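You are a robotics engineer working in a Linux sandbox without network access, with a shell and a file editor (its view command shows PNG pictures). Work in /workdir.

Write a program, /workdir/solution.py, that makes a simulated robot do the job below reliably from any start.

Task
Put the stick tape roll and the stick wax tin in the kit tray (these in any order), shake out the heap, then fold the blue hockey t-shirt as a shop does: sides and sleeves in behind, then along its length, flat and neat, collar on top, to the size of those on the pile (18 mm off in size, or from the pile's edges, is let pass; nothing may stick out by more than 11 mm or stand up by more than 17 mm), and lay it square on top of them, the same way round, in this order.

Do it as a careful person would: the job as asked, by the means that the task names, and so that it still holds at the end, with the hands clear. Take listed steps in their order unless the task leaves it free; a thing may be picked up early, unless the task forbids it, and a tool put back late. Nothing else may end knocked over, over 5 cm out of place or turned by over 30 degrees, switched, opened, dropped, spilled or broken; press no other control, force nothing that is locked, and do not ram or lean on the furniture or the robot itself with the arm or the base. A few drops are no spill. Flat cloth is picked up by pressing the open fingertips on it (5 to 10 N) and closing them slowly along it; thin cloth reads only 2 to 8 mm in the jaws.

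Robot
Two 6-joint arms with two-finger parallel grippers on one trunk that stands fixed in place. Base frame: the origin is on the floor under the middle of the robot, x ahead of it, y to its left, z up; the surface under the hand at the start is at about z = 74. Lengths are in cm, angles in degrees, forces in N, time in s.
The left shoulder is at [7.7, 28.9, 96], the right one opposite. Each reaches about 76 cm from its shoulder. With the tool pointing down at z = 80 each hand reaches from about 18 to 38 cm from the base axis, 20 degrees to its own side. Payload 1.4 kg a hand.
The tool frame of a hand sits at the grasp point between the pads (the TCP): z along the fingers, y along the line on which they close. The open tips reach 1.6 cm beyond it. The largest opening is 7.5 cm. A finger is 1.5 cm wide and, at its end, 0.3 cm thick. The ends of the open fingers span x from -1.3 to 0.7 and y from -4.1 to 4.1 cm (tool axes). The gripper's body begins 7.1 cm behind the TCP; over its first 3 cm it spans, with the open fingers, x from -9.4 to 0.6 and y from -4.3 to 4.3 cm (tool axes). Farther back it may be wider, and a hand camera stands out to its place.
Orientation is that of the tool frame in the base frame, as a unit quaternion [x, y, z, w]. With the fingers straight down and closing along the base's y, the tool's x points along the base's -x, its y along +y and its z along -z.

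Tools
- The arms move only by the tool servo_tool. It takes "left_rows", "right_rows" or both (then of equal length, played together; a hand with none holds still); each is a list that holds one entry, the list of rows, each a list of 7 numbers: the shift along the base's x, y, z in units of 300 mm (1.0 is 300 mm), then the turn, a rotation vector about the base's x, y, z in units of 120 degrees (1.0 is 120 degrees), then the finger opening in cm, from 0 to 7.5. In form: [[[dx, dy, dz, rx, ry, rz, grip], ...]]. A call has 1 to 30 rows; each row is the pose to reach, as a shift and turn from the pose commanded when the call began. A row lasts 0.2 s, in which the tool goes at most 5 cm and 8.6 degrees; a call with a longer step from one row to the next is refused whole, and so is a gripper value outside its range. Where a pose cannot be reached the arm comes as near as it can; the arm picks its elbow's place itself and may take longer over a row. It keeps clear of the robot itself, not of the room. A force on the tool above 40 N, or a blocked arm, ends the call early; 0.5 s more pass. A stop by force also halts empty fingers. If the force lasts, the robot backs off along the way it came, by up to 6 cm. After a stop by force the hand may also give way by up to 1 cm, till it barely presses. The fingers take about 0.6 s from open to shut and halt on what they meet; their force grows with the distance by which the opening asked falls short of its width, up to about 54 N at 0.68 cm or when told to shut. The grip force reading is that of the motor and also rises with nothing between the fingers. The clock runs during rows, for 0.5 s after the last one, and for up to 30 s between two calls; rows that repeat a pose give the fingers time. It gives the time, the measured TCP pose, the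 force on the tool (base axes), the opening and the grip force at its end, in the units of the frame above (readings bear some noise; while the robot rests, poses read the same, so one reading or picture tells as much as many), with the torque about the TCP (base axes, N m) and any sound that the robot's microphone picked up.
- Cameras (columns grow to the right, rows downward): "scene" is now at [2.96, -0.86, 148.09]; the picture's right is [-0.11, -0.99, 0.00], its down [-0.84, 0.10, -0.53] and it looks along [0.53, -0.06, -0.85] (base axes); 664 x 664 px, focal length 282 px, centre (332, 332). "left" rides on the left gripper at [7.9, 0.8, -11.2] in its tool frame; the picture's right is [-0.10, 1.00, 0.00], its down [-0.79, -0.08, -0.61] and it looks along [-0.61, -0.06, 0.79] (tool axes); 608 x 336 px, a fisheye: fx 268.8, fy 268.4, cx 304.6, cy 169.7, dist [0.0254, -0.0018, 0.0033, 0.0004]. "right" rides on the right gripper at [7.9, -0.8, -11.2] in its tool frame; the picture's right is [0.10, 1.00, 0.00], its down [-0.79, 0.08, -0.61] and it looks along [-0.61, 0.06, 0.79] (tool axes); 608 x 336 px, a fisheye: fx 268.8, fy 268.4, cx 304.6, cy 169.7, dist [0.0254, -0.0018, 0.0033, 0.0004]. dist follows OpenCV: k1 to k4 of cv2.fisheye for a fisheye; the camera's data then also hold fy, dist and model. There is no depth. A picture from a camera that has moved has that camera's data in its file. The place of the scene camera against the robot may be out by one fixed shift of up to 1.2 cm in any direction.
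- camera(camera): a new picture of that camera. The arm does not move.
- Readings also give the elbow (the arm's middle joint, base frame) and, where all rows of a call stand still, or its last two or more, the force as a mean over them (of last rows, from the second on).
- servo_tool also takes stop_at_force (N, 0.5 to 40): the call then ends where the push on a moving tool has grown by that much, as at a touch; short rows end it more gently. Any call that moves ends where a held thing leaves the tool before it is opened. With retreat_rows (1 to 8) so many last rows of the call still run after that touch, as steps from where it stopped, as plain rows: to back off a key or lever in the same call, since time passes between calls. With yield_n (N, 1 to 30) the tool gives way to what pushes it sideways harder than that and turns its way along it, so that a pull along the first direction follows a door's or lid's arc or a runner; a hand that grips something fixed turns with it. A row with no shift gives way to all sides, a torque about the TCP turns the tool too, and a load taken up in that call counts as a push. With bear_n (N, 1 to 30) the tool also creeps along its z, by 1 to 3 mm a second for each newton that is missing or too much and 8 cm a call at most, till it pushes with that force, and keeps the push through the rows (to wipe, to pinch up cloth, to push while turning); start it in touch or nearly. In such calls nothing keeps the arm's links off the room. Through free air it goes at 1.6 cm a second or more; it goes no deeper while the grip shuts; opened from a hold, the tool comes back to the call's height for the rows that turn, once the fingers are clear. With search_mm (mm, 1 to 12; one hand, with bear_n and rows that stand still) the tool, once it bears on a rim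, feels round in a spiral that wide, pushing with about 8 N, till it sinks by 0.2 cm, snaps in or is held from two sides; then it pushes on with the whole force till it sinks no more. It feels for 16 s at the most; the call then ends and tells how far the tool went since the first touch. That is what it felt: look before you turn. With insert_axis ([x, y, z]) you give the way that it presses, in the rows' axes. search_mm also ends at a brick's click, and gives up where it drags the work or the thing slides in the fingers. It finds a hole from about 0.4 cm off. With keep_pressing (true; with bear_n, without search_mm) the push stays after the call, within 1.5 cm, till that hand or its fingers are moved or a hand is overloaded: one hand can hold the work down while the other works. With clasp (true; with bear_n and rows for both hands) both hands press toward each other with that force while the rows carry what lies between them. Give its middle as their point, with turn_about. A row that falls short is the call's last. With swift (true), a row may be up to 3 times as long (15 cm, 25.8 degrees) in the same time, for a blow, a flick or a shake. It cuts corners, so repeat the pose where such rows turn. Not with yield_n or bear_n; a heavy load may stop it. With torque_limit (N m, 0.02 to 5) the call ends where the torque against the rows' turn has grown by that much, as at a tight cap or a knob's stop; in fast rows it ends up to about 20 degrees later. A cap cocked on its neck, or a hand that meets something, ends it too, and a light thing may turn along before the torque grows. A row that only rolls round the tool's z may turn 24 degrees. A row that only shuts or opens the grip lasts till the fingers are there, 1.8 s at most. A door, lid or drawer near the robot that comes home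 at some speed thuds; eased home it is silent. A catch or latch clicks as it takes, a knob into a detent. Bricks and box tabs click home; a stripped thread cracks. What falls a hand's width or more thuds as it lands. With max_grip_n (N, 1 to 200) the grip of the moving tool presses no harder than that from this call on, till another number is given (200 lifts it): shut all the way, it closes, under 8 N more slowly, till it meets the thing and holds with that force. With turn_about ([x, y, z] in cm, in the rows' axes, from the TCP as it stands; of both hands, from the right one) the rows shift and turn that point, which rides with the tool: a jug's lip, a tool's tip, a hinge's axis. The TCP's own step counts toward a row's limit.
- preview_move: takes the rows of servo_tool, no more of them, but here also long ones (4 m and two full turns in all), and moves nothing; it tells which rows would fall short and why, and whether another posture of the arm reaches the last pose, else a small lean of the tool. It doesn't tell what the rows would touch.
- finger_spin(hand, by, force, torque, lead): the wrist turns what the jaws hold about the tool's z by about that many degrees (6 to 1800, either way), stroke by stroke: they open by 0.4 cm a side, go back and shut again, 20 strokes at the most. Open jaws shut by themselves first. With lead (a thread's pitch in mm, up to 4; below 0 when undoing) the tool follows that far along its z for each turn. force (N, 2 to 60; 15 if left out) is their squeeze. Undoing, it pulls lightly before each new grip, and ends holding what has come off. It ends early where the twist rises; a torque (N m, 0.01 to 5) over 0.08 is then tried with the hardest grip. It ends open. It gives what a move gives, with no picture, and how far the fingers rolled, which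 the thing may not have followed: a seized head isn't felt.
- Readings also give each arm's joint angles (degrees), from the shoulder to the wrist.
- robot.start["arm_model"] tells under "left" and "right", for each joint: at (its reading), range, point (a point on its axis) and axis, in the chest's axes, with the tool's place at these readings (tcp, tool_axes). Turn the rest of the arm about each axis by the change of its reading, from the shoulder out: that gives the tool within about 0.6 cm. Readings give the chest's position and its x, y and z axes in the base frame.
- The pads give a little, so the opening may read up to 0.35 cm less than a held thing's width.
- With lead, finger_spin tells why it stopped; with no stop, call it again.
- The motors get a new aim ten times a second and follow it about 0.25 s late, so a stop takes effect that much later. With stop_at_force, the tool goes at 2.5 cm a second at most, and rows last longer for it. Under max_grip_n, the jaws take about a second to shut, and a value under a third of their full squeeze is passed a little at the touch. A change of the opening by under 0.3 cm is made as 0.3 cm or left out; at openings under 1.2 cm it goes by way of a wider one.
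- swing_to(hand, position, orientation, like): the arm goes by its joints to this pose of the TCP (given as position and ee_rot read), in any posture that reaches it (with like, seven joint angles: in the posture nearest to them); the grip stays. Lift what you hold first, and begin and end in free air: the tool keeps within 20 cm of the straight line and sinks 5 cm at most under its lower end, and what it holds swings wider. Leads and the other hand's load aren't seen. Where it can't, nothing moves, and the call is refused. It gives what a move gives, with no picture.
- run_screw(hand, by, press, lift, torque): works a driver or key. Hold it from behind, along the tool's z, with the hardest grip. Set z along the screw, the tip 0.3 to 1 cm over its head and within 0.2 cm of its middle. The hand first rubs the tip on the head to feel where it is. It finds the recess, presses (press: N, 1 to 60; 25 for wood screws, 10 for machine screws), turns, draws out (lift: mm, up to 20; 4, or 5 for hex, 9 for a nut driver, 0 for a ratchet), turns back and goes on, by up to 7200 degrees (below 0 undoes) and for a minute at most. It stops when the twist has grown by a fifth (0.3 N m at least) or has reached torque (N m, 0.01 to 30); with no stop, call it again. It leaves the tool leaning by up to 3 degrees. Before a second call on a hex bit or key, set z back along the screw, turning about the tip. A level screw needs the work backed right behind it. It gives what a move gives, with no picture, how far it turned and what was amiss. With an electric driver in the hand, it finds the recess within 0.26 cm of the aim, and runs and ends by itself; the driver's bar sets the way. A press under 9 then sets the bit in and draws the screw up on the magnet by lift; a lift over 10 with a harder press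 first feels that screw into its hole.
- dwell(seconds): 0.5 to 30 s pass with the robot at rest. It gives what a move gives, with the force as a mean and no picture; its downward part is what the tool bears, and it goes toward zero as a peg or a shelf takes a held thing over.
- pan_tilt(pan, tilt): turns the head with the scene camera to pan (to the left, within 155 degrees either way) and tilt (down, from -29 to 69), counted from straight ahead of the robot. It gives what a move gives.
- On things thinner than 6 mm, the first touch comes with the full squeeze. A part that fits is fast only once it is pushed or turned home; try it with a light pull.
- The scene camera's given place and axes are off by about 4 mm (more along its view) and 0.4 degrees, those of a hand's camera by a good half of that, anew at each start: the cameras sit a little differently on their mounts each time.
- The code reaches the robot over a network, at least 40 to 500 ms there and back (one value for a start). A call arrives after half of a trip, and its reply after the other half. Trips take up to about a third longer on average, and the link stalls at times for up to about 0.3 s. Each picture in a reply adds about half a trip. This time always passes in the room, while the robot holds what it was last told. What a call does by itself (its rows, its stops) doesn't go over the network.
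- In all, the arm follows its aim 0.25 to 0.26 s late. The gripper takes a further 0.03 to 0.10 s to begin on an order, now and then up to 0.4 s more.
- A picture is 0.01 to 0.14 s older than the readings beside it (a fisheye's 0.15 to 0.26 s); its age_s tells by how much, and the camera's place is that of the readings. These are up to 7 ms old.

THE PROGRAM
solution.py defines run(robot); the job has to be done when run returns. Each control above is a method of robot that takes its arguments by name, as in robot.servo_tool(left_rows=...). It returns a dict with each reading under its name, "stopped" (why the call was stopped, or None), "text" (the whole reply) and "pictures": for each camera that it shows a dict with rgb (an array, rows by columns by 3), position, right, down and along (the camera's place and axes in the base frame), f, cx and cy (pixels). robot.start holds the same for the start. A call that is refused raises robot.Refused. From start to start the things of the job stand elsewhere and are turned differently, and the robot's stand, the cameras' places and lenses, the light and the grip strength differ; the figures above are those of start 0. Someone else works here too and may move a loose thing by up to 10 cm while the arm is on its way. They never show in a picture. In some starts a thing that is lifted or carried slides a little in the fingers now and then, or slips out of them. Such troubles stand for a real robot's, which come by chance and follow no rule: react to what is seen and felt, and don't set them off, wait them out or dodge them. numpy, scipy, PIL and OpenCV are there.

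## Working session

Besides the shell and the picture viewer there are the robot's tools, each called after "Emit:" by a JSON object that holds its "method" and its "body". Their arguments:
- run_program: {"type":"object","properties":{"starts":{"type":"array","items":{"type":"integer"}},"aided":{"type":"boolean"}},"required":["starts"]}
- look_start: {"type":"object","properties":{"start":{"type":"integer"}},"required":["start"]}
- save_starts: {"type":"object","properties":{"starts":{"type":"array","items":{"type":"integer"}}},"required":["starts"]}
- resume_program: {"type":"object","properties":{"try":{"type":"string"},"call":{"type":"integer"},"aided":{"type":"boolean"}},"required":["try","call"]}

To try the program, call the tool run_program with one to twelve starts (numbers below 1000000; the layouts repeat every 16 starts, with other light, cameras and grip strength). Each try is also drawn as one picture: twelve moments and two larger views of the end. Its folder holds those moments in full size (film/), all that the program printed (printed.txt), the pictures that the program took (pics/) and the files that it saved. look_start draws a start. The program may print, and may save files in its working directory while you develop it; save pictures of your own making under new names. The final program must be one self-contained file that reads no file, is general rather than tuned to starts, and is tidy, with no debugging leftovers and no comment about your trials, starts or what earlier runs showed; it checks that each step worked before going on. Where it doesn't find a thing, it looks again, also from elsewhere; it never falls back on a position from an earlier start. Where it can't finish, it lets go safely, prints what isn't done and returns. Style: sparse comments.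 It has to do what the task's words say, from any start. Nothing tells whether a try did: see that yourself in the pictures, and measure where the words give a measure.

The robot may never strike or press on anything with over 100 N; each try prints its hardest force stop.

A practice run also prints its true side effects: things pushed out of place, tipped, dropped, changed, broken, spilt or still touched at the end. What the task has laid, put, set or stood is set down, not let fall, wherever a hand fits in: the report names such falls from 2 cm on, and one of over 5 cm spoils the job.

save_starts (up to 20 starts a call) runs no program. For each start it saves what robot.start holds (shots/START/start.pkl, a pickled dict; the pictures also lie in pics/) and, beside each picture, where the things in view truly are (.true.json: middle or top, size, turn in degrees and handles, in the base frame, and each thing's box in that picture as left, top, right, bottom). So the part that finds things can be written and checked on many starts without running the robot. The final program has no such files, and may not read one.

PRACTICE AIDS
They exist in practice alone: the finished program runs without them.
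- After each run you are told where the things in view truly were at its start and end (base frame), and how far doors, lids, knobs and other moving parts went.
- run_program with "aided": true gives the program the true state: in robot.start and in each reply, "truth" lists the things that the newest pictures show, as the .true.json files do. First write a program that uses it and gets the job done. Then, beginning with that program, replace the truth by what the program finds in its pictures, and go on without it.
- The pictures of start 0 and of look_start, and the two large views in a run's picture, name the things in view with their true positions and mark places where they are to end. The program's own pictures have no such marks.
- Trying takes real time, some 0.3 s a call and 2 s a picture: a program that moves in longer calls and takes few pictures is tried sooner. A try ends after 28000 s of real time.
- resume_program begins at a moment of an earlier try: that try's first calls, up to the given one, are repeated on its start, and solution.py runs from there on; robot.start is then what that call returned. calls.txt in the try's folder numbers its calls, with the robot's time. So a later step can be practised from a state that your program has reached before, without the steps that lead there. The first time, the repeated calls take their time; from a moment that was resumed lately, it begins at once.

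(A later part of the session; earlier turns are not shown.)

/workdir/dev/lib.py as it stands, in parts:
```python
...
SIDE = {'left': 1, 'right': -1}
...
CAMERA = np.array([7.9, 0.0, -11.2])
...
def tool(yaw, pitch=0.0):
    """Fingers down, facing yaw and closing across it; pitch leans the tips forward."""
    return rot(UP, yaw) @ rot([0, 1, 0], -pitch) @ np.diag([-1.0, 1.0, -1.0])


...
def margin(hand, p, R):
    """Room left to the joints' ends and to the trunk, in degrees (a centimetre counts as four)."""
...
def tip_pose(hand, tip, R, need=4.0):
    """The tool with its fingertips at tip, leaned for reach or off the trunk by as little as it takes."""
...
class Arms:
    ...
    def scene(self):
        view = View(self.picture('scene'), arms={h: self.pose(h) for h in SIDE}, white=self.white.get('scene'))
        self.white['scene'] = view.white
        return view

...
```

View /workdir/v/a.png

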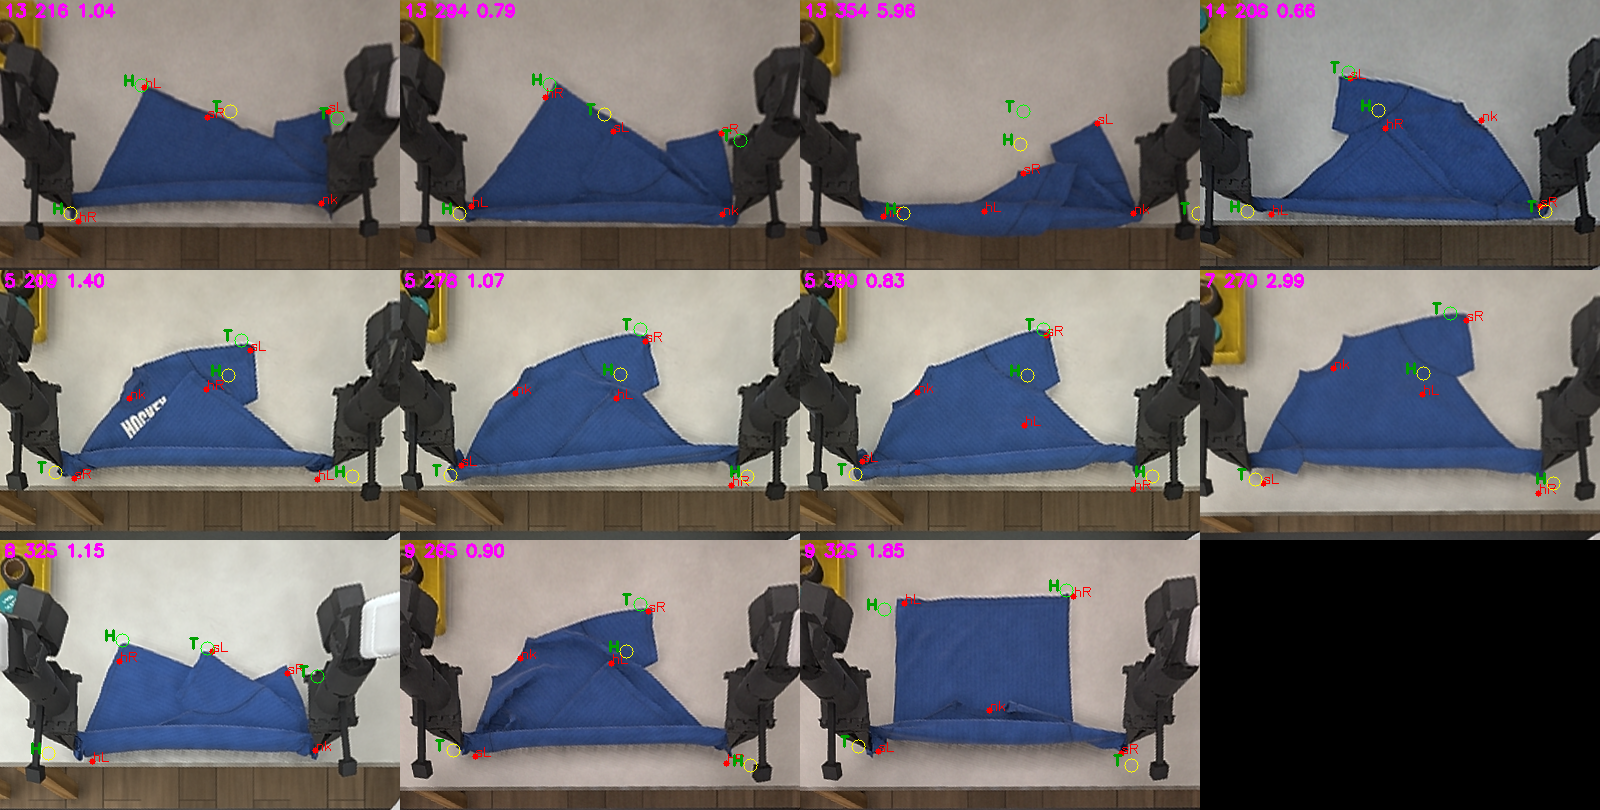

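```bash
cd /workdir; for r in 017 018 019 020 021 022; do for d in runs/${r}_start*; do n=$(grep -c "LAID" $d/log.txt 2>/dev/null); [ "$n" != "0" ] && [ -n "$n" ] && echo $d $n; done; done; grep -h -B1 "LAID" runs/022_start*/log.txt runs/021_start*/log.txt | cut -c1-170 | head -60
```

```text
runs/021_start10 2
runs/021_start2 1
runs/021_start3 4
runs/021_start7 5
runs/021_start8 5
runs/022_start10 1
runs/022_start5 2
runs/022_start7 10
runs/022_start8 3
runs/022_start9 15
  PTS laid t=326 hR(28.6,-16.9,76.9) hL(28.6,13.4,76.4) sL(54.1,24.5,74.6) sR(62.2,-21.0,75.5) nk(67.5,1.7,74.2) top 78.9
LAID [18.7 -2.7] 3.75 misfit 0.4 print 0.0
--
  PTS laid t=341 hR(32.2,-17.2,75.9) hL(30.9,14.1,77.2) sL(64.3,12.4,76.0) sR(59.6,-24.4,74.8) nk(70.5,-3.7,74.2) top 79.0
LAID [23.5 -0.3] 0.0 misfit 0.56 print 0.0
--
  PTS laid t=360 hR(32.3,-17.1,75.8) hL(31.2,14.7,77.1) sL(65.0,12.1,75.9) sR(57.8,-19.8,74.1) nk(68.8,-4.7,74.4) top 78.9
LAID [23.5 -0.4] 0.0 misfit 0.56 print 0.0
--
  PTS laid t=122 hR(25.0,-16.3,77.9) hL(25.5,14.0,76.0) sL(60.5,16.5,74.1) sR(61.3,-19.6,74.1) nk(71.5,-1.6,74.2) top 78.8
LAID [24.5  2.6] -11.0 misfit 0.58 print 0.0
--
  PTS laid t=140 hR(25.4,-16.5,77.9) hL(25.9,14.5,75.8) sL(60.2,17.6,74.1) sR(60.3,-18.0,74.1) nk(71.5,-1.0,74.2) top 78.7
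LAID [25.  -5.1] 20.0 misfit 0.61 print 0.0
--
  PTS laid t=156 hR(25.4,-16.6,77.7) hL(26.0,13.9,75.7) sL(61.2,20.3,74.1) sR(63.8,-18.6,74.1) nk(71.5,-1.5,74.2) top 78.8
LAID [25.  -3.8] 17.75 misfit 0.58 print 0.0
--
  PTS laid t=173 hR(25.3,-16.8,77.5) hL(25.8,13.7,75.8) sL(61.2,17.8,74.1) sR(62.1,-19.8,74.1) nk(71.9,-1.6,74.5) top 78.6
LAID [25.4 -5. ] 19.0 misfit 0.61 print 0.0
--
  PTS laid t=190 hR(25.5,-17.1,77.3) hL(25.4,14.2,75.4) sL(61.3,18.9,74.1) sR(62.4,-18.2,74.1) nk(71.9,-1.2,74.2) top 78.4
LAID [24.8  1.8] -8.25 misfit 0.62 print 0.0
--
  PTS laid t=236 hR(24.7,-17.6,78.4) hL(25.2,12.7,74.9) sL(61.2,16.1,74.1) sR(61.5,-19.2,74.1) nk(70.9,-1.7,74.2) top 79.2
LAID [24.1 -4.1] 11.5 misfit 0.67 print 0.0
--
  PTS laid t=254 hR(25.2,-17.8,78.2) hL(26.1,11.4,74.7) sL(62.9,14.3,74.1) sR(61.4,-18.9,74.1) nk(72.1,-1.6,74.2) top 79.1
LAID [26.1  6.1] -19.0 misfit 0.68 print 0.0
--
  PTS laid t=269 hR(25.6,-17.3,78.1) hL(25.6,11.9,74.5) sL(65.0,14.7,74.1) sR(64.5,-16.9,74.1) nk(72.1,-0.6,74.2) top 79.0
LAID [25.9 -5.5] 20.75 misfit 0.71 print 0.0
--
  PTS laid t=286 hR(25.1,-17.5,78.1) hL(25.2,12.3,74.4) sL(62.6,14.9,74.1) sR(63.4,-17.1,74.1) nk(70.9,-1.6,74.2) top 78.9
LAID [24.7 -3.8] 18.25 misfit 0.66 print 0.0
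--
  PTS laid t=304 hR(25.4,-17.5,78.0) hL(25.9,11.6,74.4) sL(62.9,14.1,74.1) sR(62.0,-18.4,74.1) nk(71.2,-2.3,74.2) top 78.8
LAID [25.  -5.2] 19.0 misfit 0.66 print 0.0
--
  PTS laid t=331 hR(31.1,-18.5,75.7) hL(28.7,12.4,79.5) sL(58.1,13.6,74.2) sR(57.3,-24.4,74.2) nk(66.2,-3.8,74.9) top 80.0
LAID [22.  -1.2] 0.0 misfit 1.22 print 0.0
--
  PTS laid t=350 hR(30.8,-18.6,75.3) hL(29.0,12.6,78.8) sL(59.7,14.3,74.6) sR(56.3,-25.7,74.3) nk(68.1,-5.5,74.4) top 79.4
LAID [22.1 -6.2] 0.25 misfit 0.96 print 0.0
--
  PTS laid t=367 hR(31.0,-19.0,75.7) hL(28.8,12.6,79.0) sL(61.5,14.0,74.8) sR(59.5,-27.5,74.5) nk(56.4,-5.7,74.2) top 79.7
LAID [22.2 -0.2] 1.0 misfit 2.09 print 0.0
--
  PTS laid t=108 hR(25.6,-17.7,77.9) hL(25.4,14.6,78.5) sL(61.2,14.8,74.1) sR(60.1,-20.2,74.1) nk(71.6,0.6,74.2) top 79.1
LAID [23.7  2.9] -12.0 misfit 0.55 print 0.0
--
  PTS laid t=123 hR(26.0,-17.6,77.5) hL(25.5,15.2,78.2) sL(63.8,14.8,74.1) sR(62.8,-21.1,74.2) nk(68.0,1.1,74.4) top 78.8
LAID [23.8 -4.6] 14.75 misfit 0.59 print 0.0
--
  PTS laid t=140 hR(26.2,-17.6,77.6) hL(25.6,15.1,78.0) sL(61.0,16.3,74.1) sR(63.0,-19.8,74.1) nk(72.1,1.2,74.2) top 79.0
LAID [24.7  3.9] -12.0 misfit 0.66 print 0.0
--
  PTS laid t=156 hR(25.7,-17.6,77.8) hL(25.1,15.1,77.3) sL(59.8,16.6,74.1) sR(61.9,-19.6,74.1) nk(72.0,1.1,74.2) top 78.5
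LAID [23.9  3.2] -10.0 misfit 0.61 print 0.0
--
```

```bash
cd /workdir; ls runs/023_start7/tags | grep -E "laid|yoke" | head -20; RES=0.2 BOX="(18,84,-36,32)" python3 dev/show.py 5 $(ls runs/023_start{7,9,5}/tags/*laid_scene.png | head -11) ; cp v/a.png v/c.png; python3 - <<'E'
import glob,json
for d in ('022_start7','022_start9','022_start5','022_start10'):
    fs=sorted(glob.glob(f'/workdir/runs/{d}/pics/*scene.png')); print(d,len(fs),[f.split('/')[-1][:3] for f in fs][-24:])
E
```

```text
0123_yoke_scene.json
0123_yoke_scene.png
0126_yoke2_scene.json
0126_yoke2_scene.png
0129_laid_scene.json
0129_laid_scene.png
0146_yoke_scene.json
0146_yoke_scene.png
0148_yoke2_scene.json
0148_yoke2_scene.png
0151_laid_scene.json
0151_laid_scene.png
0168_yoke_scene.json
0168_yoke_scene.png
0170_yoke2_scene.json
0170_yoke2_scene.png
0173_laid_scene.json
0173_laid_scene.png
0301_yoke_scene.json
0301_yoke_scene.png
022_start7 64 ['153', '175', '176', '178', '183', '184', '187', '192', '193', '196', '201', '202', '204', '209', '210', '212', '216', '226', '240', '255', '257', '281', '282', '295']
022_start9 74 ['220', '221', '223', '228', '229', '232', '237', '238', '241', '246', '247', '249', '253', '281', '282', '284', '289', '290', '293', '298', '299', '306', '307', '320']
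022_start5 44 ['078', '079', '080', '081', '097', '113', '126', '128', '143', '145', '163', '165', '179', '181', '201', '202', '204', '209', '210', '213', '217', '245', '246', '260']
022_start10 39 ['058', '059', '060', '061', '062', '079', '080', '092', '112', '126', '128', '143', '150', '162', '164', '178', '180', '200', '201', '203', '207', '242', '243', '257']
```

View /workdir/v/c.png

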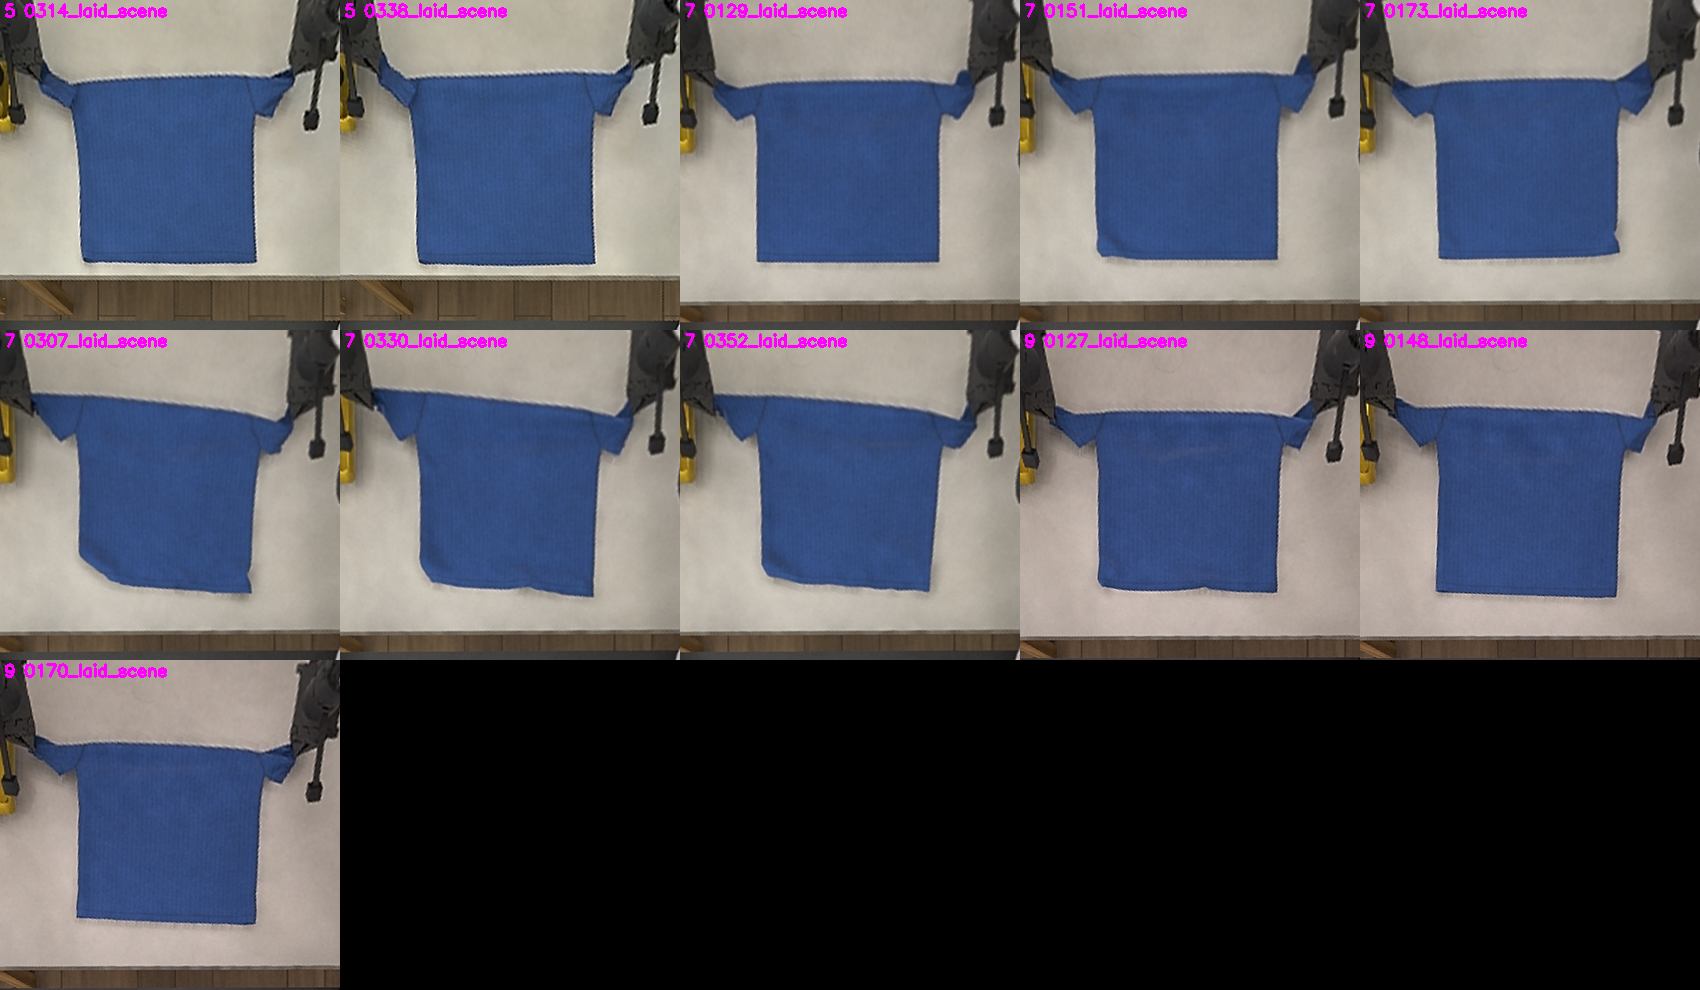

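```bash
cd /workdir; cat > /tmp/t6.py <<'E'
exec(open('/workdir/dev/all.py').read())
def pitch(R): return math.degrees(math.acos(-R[2,2]))
for y in (-26.5,22.5,-16,12):
  h='left' if y>0 else 'right'
  for x in (68,72,75,78,80,82):
    out=[]
    for z in (2,4,6,9,13):
        p,R=tip_pose(h,np.array([x,y,74+z]),tool(0))
        out.append(f"z{z}: pitch {pitch(R):3.0f} m {margin(h,p,R):4.1f} cam {(p+R@CAMERA)[2]-74:4.1f}")
    print(y,x,' | '.join(out))
for y in (-19,15):
  h='left' if y>0 else 'right'
  for x in (23,21,19,17,15):
    out=[]
    for z in (1,5,10,20):
        best=[]
        for yaw in (0,-45*SIDE[h]):
            p,R=tip_pose(h,np.array([x,y,74+z]),tool(yaw)); best.append(f"{pitch(R):3.0f}/{margin(h,p,R):4.1f}")
        out.append(f"z{z}: "+' '.join(best))
    print(y,x,' | '.join(out))
E
python3 /tmp/t6.py; grep -n "def overhang" -A8 dev/things.py; grep -n "def in_the_way" -A50 dev/things.py
```

```text
-26.5 68 z2: pitch  32 m  4.9 cam  8.7 | z4: pitch  32 m  4.1 cam 10.7 | z6: pitch  34 m  6.5 cam 12.2 | z9: pitch  34 m  4.3 cam 15.2 | z13: pitch  38 m  7.5 cam 18.2
-26.5 72 z2: pitch  42 m  5.5 cam  6.2 | z4: pitch  42 m  5.1 cam  8.2 | z6: pitch  42 m  4.3 cam 10.2 | z9: pitch  44 m  5.8 cam 12.7 | z13: pitch  46 m  5.9 cam 16.2
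-26.5 75 z2: pitch  50 m  5.4 cam  4.2 | z4: pitch  50 m  5.3 cam  6.2 | z6: pitch  50 m  4.8 cam  8.2 | z9: pitch  52 m  6.6 cam 10.7 | z13: pitch  54 m  7.0 cam 14.1
-26.5 78 z2: pitch  60 m  5.8 cam  1.6 | z4: pitch  60 m  6.1 cam  3.6 | z6: pitch  60 m  6.2 cam  5.6 | z9: pitch  60 m  5.7 cam  8.6 | z13: pitch  62 m  6.5 cam 12.0
-26.5 80 z2: pitch  68 m  5.1 cam -0.5 | z4: pitch  66 m  4.2 cam  2.0 | z6: pitch  66 m  4.6 cam  4.0 | z9: pitch  66 m  4.6 cam  7.0 | z13: pitch  68 m  5.8 cam 10.5
-26.5 82 z2: pitch  84 m  3.6 cam -4.5 | z4: pitch  78 m  4.1 cam -1.1 | z6: pitch  76 m  4.2 cam  1.4 | z9: pitch  76 m  5.2 cam  4.4 | z13: pitch  76 m  5.4 cam  8.4
22.5 68 z2: pitch  34 m  7.0 cam  8.2 | z4: pitch  34 m  6.2 cam 10.2 | z6: pitch  34 m  5.2 cam 12.2 | z9: pitch  36 m  6.5 cam 14.7 | z13: pitch  38 m  6.2 cam 18.3
22.5 72 z2: pitch  42 m  4.3 cam  6.3 | z4: pitch  44 m  7.0 cam  7.8 | z6: pitch  44 m  6.3 cam  9.8 | z9: pitch  44 m  4.6 cam 12.8 | z13: pitch  46 m  4.7 cam 16.2
22.5 75 z2: pitch  50 m  4.2 cam  4.2 | z4: pitch  50 m  4.1 cam  6.2 | z6: pitch  52 m  6.5 cam  7.7 | z9: pitch  52 m  5.4 cam 10.7 | z13: pitch  54 m  5.8 cam 14.2
22.5 78 z2: pitch  60 m  4.6 cam  1.6 | z4: pitch  60 m  4.9 cam  3.6 | z6: pitch  60 m  5.0 cam  5.6 | z9: pitch  60 m  4.5 cam  8.6 | z13: pitch  62 m  5.4 cam 12.1
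22.5 80 z2: pitch  70 m  5.4 cam -1.0 | z4: pitch  68 m  4.8 cam  1.5 | z6: pitch  68 m  5.3 cam  3.5 | z9: pitch  68 m  5.5 cam  6.5 | z13: pitch  68 m  4.7 cam 10.5
22.5 82 z2: pitch  84 m  2.5 cam -4.5 | z4: pitch  82 m  4.1 cam -2.0 | z6: pitch  78 m  4.1 cam  1.0 | z9: pitch  76 m  4.1 cam  4.5 | z13: pitch  76 m  4.2 cam  8.5
-16 68 z2: pitch  36 m  6.2 cam  7.8 | z4: pitch  36 m  5.5 cam  9.8 | z6: pitch  36 m  4.5 cam 11.8 | z9: pitch  38 m  5.9 cam 14.3 | z13: pitch  40 m  5.7 cam 17.9
-16 72 z2: pitch  46 m  6.4 cam  5.3 | z4: pitch  46 m  6.1 cam  7.3 | z6: pitch  46 m  5.5 cam  9.3 | z9: pitch  48 m  7.1 cam 11.8 | z13: pitch  48 m  4.1 cam 15.8
-16 75 z2: pitch  54 m  5.6 cam  3.3 | z4: pitch  54 m  5.7 cam  5.3 | z6: pitch  54 m  5.4 cam  7.3 | z9: pitch  54 m  4.5 cam 10.3 | z13: pitch  56 m  5.1 cam 13.7
-16 78 z2: pitch  64 m  4.8 cam  0.6 | z4: pitch  64 m  5.4 cam  2.6 | z6: pitch  64 m  5.7 cam  4.6 | z9: pitch  64 m  5.5 cam  7.6 | z13: pitch  64 m  4.2 cam 11.6
-16 80 z2: pitch  74 m  4.0 cam -1.9 | z4: pitch  72 m  4.0 cam  0.6 | z6: pitch  72 m  4.8 cam  2.6 | z9: pitch  72 m  5.4 cam  5.6 | z13: pitch  72 m  5.1 cam  9.6
-16 82 z2: pitch  84 m -1.1 cam -4.4 | z4: pitch  86 m  0.9 cam -2.9 | z6: pitch  88 m  2.7 cam -1.3 | z9: pitch  84 m  4.1 cam  2.6 | z13: pitch  82 m  4.5 cam  7.1
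12 68 z2: pitch  38 m  5.7 cam  7.4 | z4: pitch  38 m  5.1 cam  9.4 | z6: pitch  38 m  4.2 cam 11.4 | z9: pitch  40 m  5.7 cam 13.9 | z13: pitch  42 m  5.5 cam 17.4
12 72 z2: pitch  48 m  5.7 cam  4.9 | z4: pitch  48 m  5.5 cam  6.9 | z6: pitch  48 m  4.9 cam  8.9 | z9: pitch  50 m  6.6 cam 11.4 | z13: pitch  52 m  7.0 cam 14.9
12 75 z2: pitch  56 m  4.6 cam  2.8 | z4: pitch  56 m  4.7 cam  4.8 | z6: pitch  56 m  4.6 cam  6.8 | z9: pitch  58 m  6.5 cam  9.3 | z13: pitch  58 m  4.5 cam 13.3
12 78 z2: pitch  68 m  4.7 cam -0.3 | z4: pitch  68 m  5.5 cam  1.7 | z6: pitch  66 m  4.3 cam  4.2 | z9: pitch  66 m  4.3 cam  7.2 | z13: pitch  68 m  5.5 cam 10.7
12 80 z2: pitch  84 m  3.2 cam -4.3 | z4: pitch  80 m  4.4 cam -1.3 | z6: pitch  78 m  4.9 cam  1.2 | z9: pitch  76 m  4.9 cam  4.6 | z13: pitch  76 m  5.2 cam  8.6
12 82 z2: pitch  84 m -4.3 cam -4.3 | z4: pitch  86 m -2.3 cam -2.8 | z6: pitch  88 m -0.6 cam -1.2 | z9: pitch  90 m  1.6 cam  1.3 | z13: pitch  92 m  3.9 cam  4.9
-19 23 z1:   0/ 7.3   0/ 8.4 | z5:   0/13.6   0/ 8.4 | z10:   0/14.4   0/10.6 | z20:   0/17.6   0/17.7
-19 21 z1:   0/ 5.6   4/ 4.5 | z5:   0/ 5.6   4/ 4.5 | z10:   0/ 6.4   2/ 4.8 | z20:   0/17.0   0/17.3
-19 19 z1:   8/ 4.0  14/ 5.6 | z5:   8/ 4.0  14/ 5.6 | z10:   8/ 4.0  12/ 4.7 | z20:   0/16.1   0/16.6
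-19 17 z1:  17/ 5.3  24/ 4.4 | z5:  22/ 5.1  24/ 4.4 | z10:  22/ 5.1  24/ 4.4 | z20:   0/15.0   0/15.7
-19 15 z1:  24/ 4.3  37/ 4.8 | z5:  38/ 5.0  37/ 4.8 | z10:  38/ 5.0  37/ 4.8 | z20:   0/13.7   0/14.7
15 23 z1:  28/ 5.0   0/ 8.4 | z5:   0/ 9.5   0/ 8.4 | z10:   0/14.4   0/10.6 | z20:   0/18.0   0/18.0
15 21 z1:  38/ 4.2   4/ 4.0 | z5:   0/ 5.6   4/ 4.0 | z10:   0/ 6.4   2/ 4.6 | z20:   0/17.7   0/17.9
15 19 z1:  47/ 4.0  16/ 5.2 | z5:  10/ 4.4  16/ 5.2 | z10:  10/ 4.4  14/ 4.4 | z20:   0/17.3   0/17.7
15 17 z1:  20/ 4.4  23/ 4.0 | z5:  26/ 4.8  30/ 4.7 | z10:  26/ 4.8  30/ 4.7 | z20:   0/16.6   0/17.3
15 15 z1:  27/ 4.5  30/ 4.2 | z5:  41/ 4.8  40/ 4.4 | z10:  41/ 4.8  40/ 4.4 | z20:   0/15.8   0/16.8
13:def overhang(A):
14-    return np.abs(GRID[..., 0] - A.edge + 3) < 3
15-
16-
17-def look_for(A, find):
18-    """find(view) in the usual view, then with the arms farther off, then with the head turned."""
19-    A.park()
20-    found = find(A.scene())
21-    if found is None:
194:def in_the_way(tray):
195-    return tray is not None and box_corners(tray, TRAY, [0])[:, 1].min() < 24
196-
197-
198-def clear_tray(A):
199-    """Slides the tray to the left, to be put back at the end. Tells whether it did."""
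200-    places = [Frame((x, min(29 + half, A.end - 2 - half)), yaw) for x in (62, 66) for yaw, half in ((0, TRAY[1] / 2), (90, TRAY[0] / 2))]
201-    return in_the_way(A.tray) and bring_tray(A, [G for G in places if not in_the_way(Frame(G.o - [0, 2], G.yaw))])
202-
203-
204-def stow(A, name, p, taken):
205-    view = A.scene()
206-    obstacles = (clutter(A, view) | view.plan('yellow', TABLE + 2)) & (norm(GRID - p) > ROUND[name][1] / 2 + 1.2)
207-    options = []
208-    for hand in SIDE:
209-        slot = choose_slot(A.tray, hand, taken)
210-        plan = plan_carry(hand, p, A.tray(*slot), obstacles)
211-        options += [(*plan, hand, slot)] if plan else []
212-    if (not options or stretch_to('left', A.tray.o) > 59.5) and clear_tray(A):
213-        return
214-    if not options:
215-        raise Trouble(f'no arm reaches both the {name} and the tray')
216-    _, take, put, hand, slot = min(options, key=lambda o: o[0])
217-    log(name, hand, p, slot, 'take', take[:, 2], 'put', put[:, 2])  # DEV
218-    try:
219-        take_round(A, hand, name, p, take)
220-        put_round(A, hand, name, slot, take, put)
221-    except Trouble:
222-        if A.grip[hand] == 0:
223-            if A.width(hand) > 2:
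224-                A.travel({hand: (holding_point(p + A.offset[hand], take, GRASP_Z + 1.5), take, 0)}, clear=GRASP_Z + 5.5)
225-                A.move(hand, xyz(A.cmd[hand][0], GRASP_Z), n=3, stop_at_force=10)
226-            A.move(hand, grip=7.5, max_grip_n=200)
227-        raise
228-
229-
230-def stow_both(A):
231-    """Returns the names of the things that are not seen in the tray."""
232-    for attempt in range(10):
233-        A.tray = look_for(A, lambda view: find_tray(view, on_table(A)))
234-        places = {name: look_for(A, lambda view: find_round(view, name, on_table(A, -0.5))) for name in ROUND}
235-        places = {name: p for name, p in places.items() if p is not None and A.tray}
236-        inside = {name: p for name, p in places.items() if distance_to_box(A.tray, np.subtract(TRAY, ROUND[name][1]), p) < 0.5}
237-        left = [name for name in places if name not in inside]
238-        log('things', A.tray and A.tray.o, places)  # DEV
239-        if len(inside) == len(ROUND) or attempt == 9 or (attempt > 1 and not left):
240-            return [name for name in ROUND if name not in inside]
241-        try:
242-            if left:
243-                name = left[attempt % len(left)]
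244-                stow(A, name, places[name], next(iter(inside.values()), None))
```

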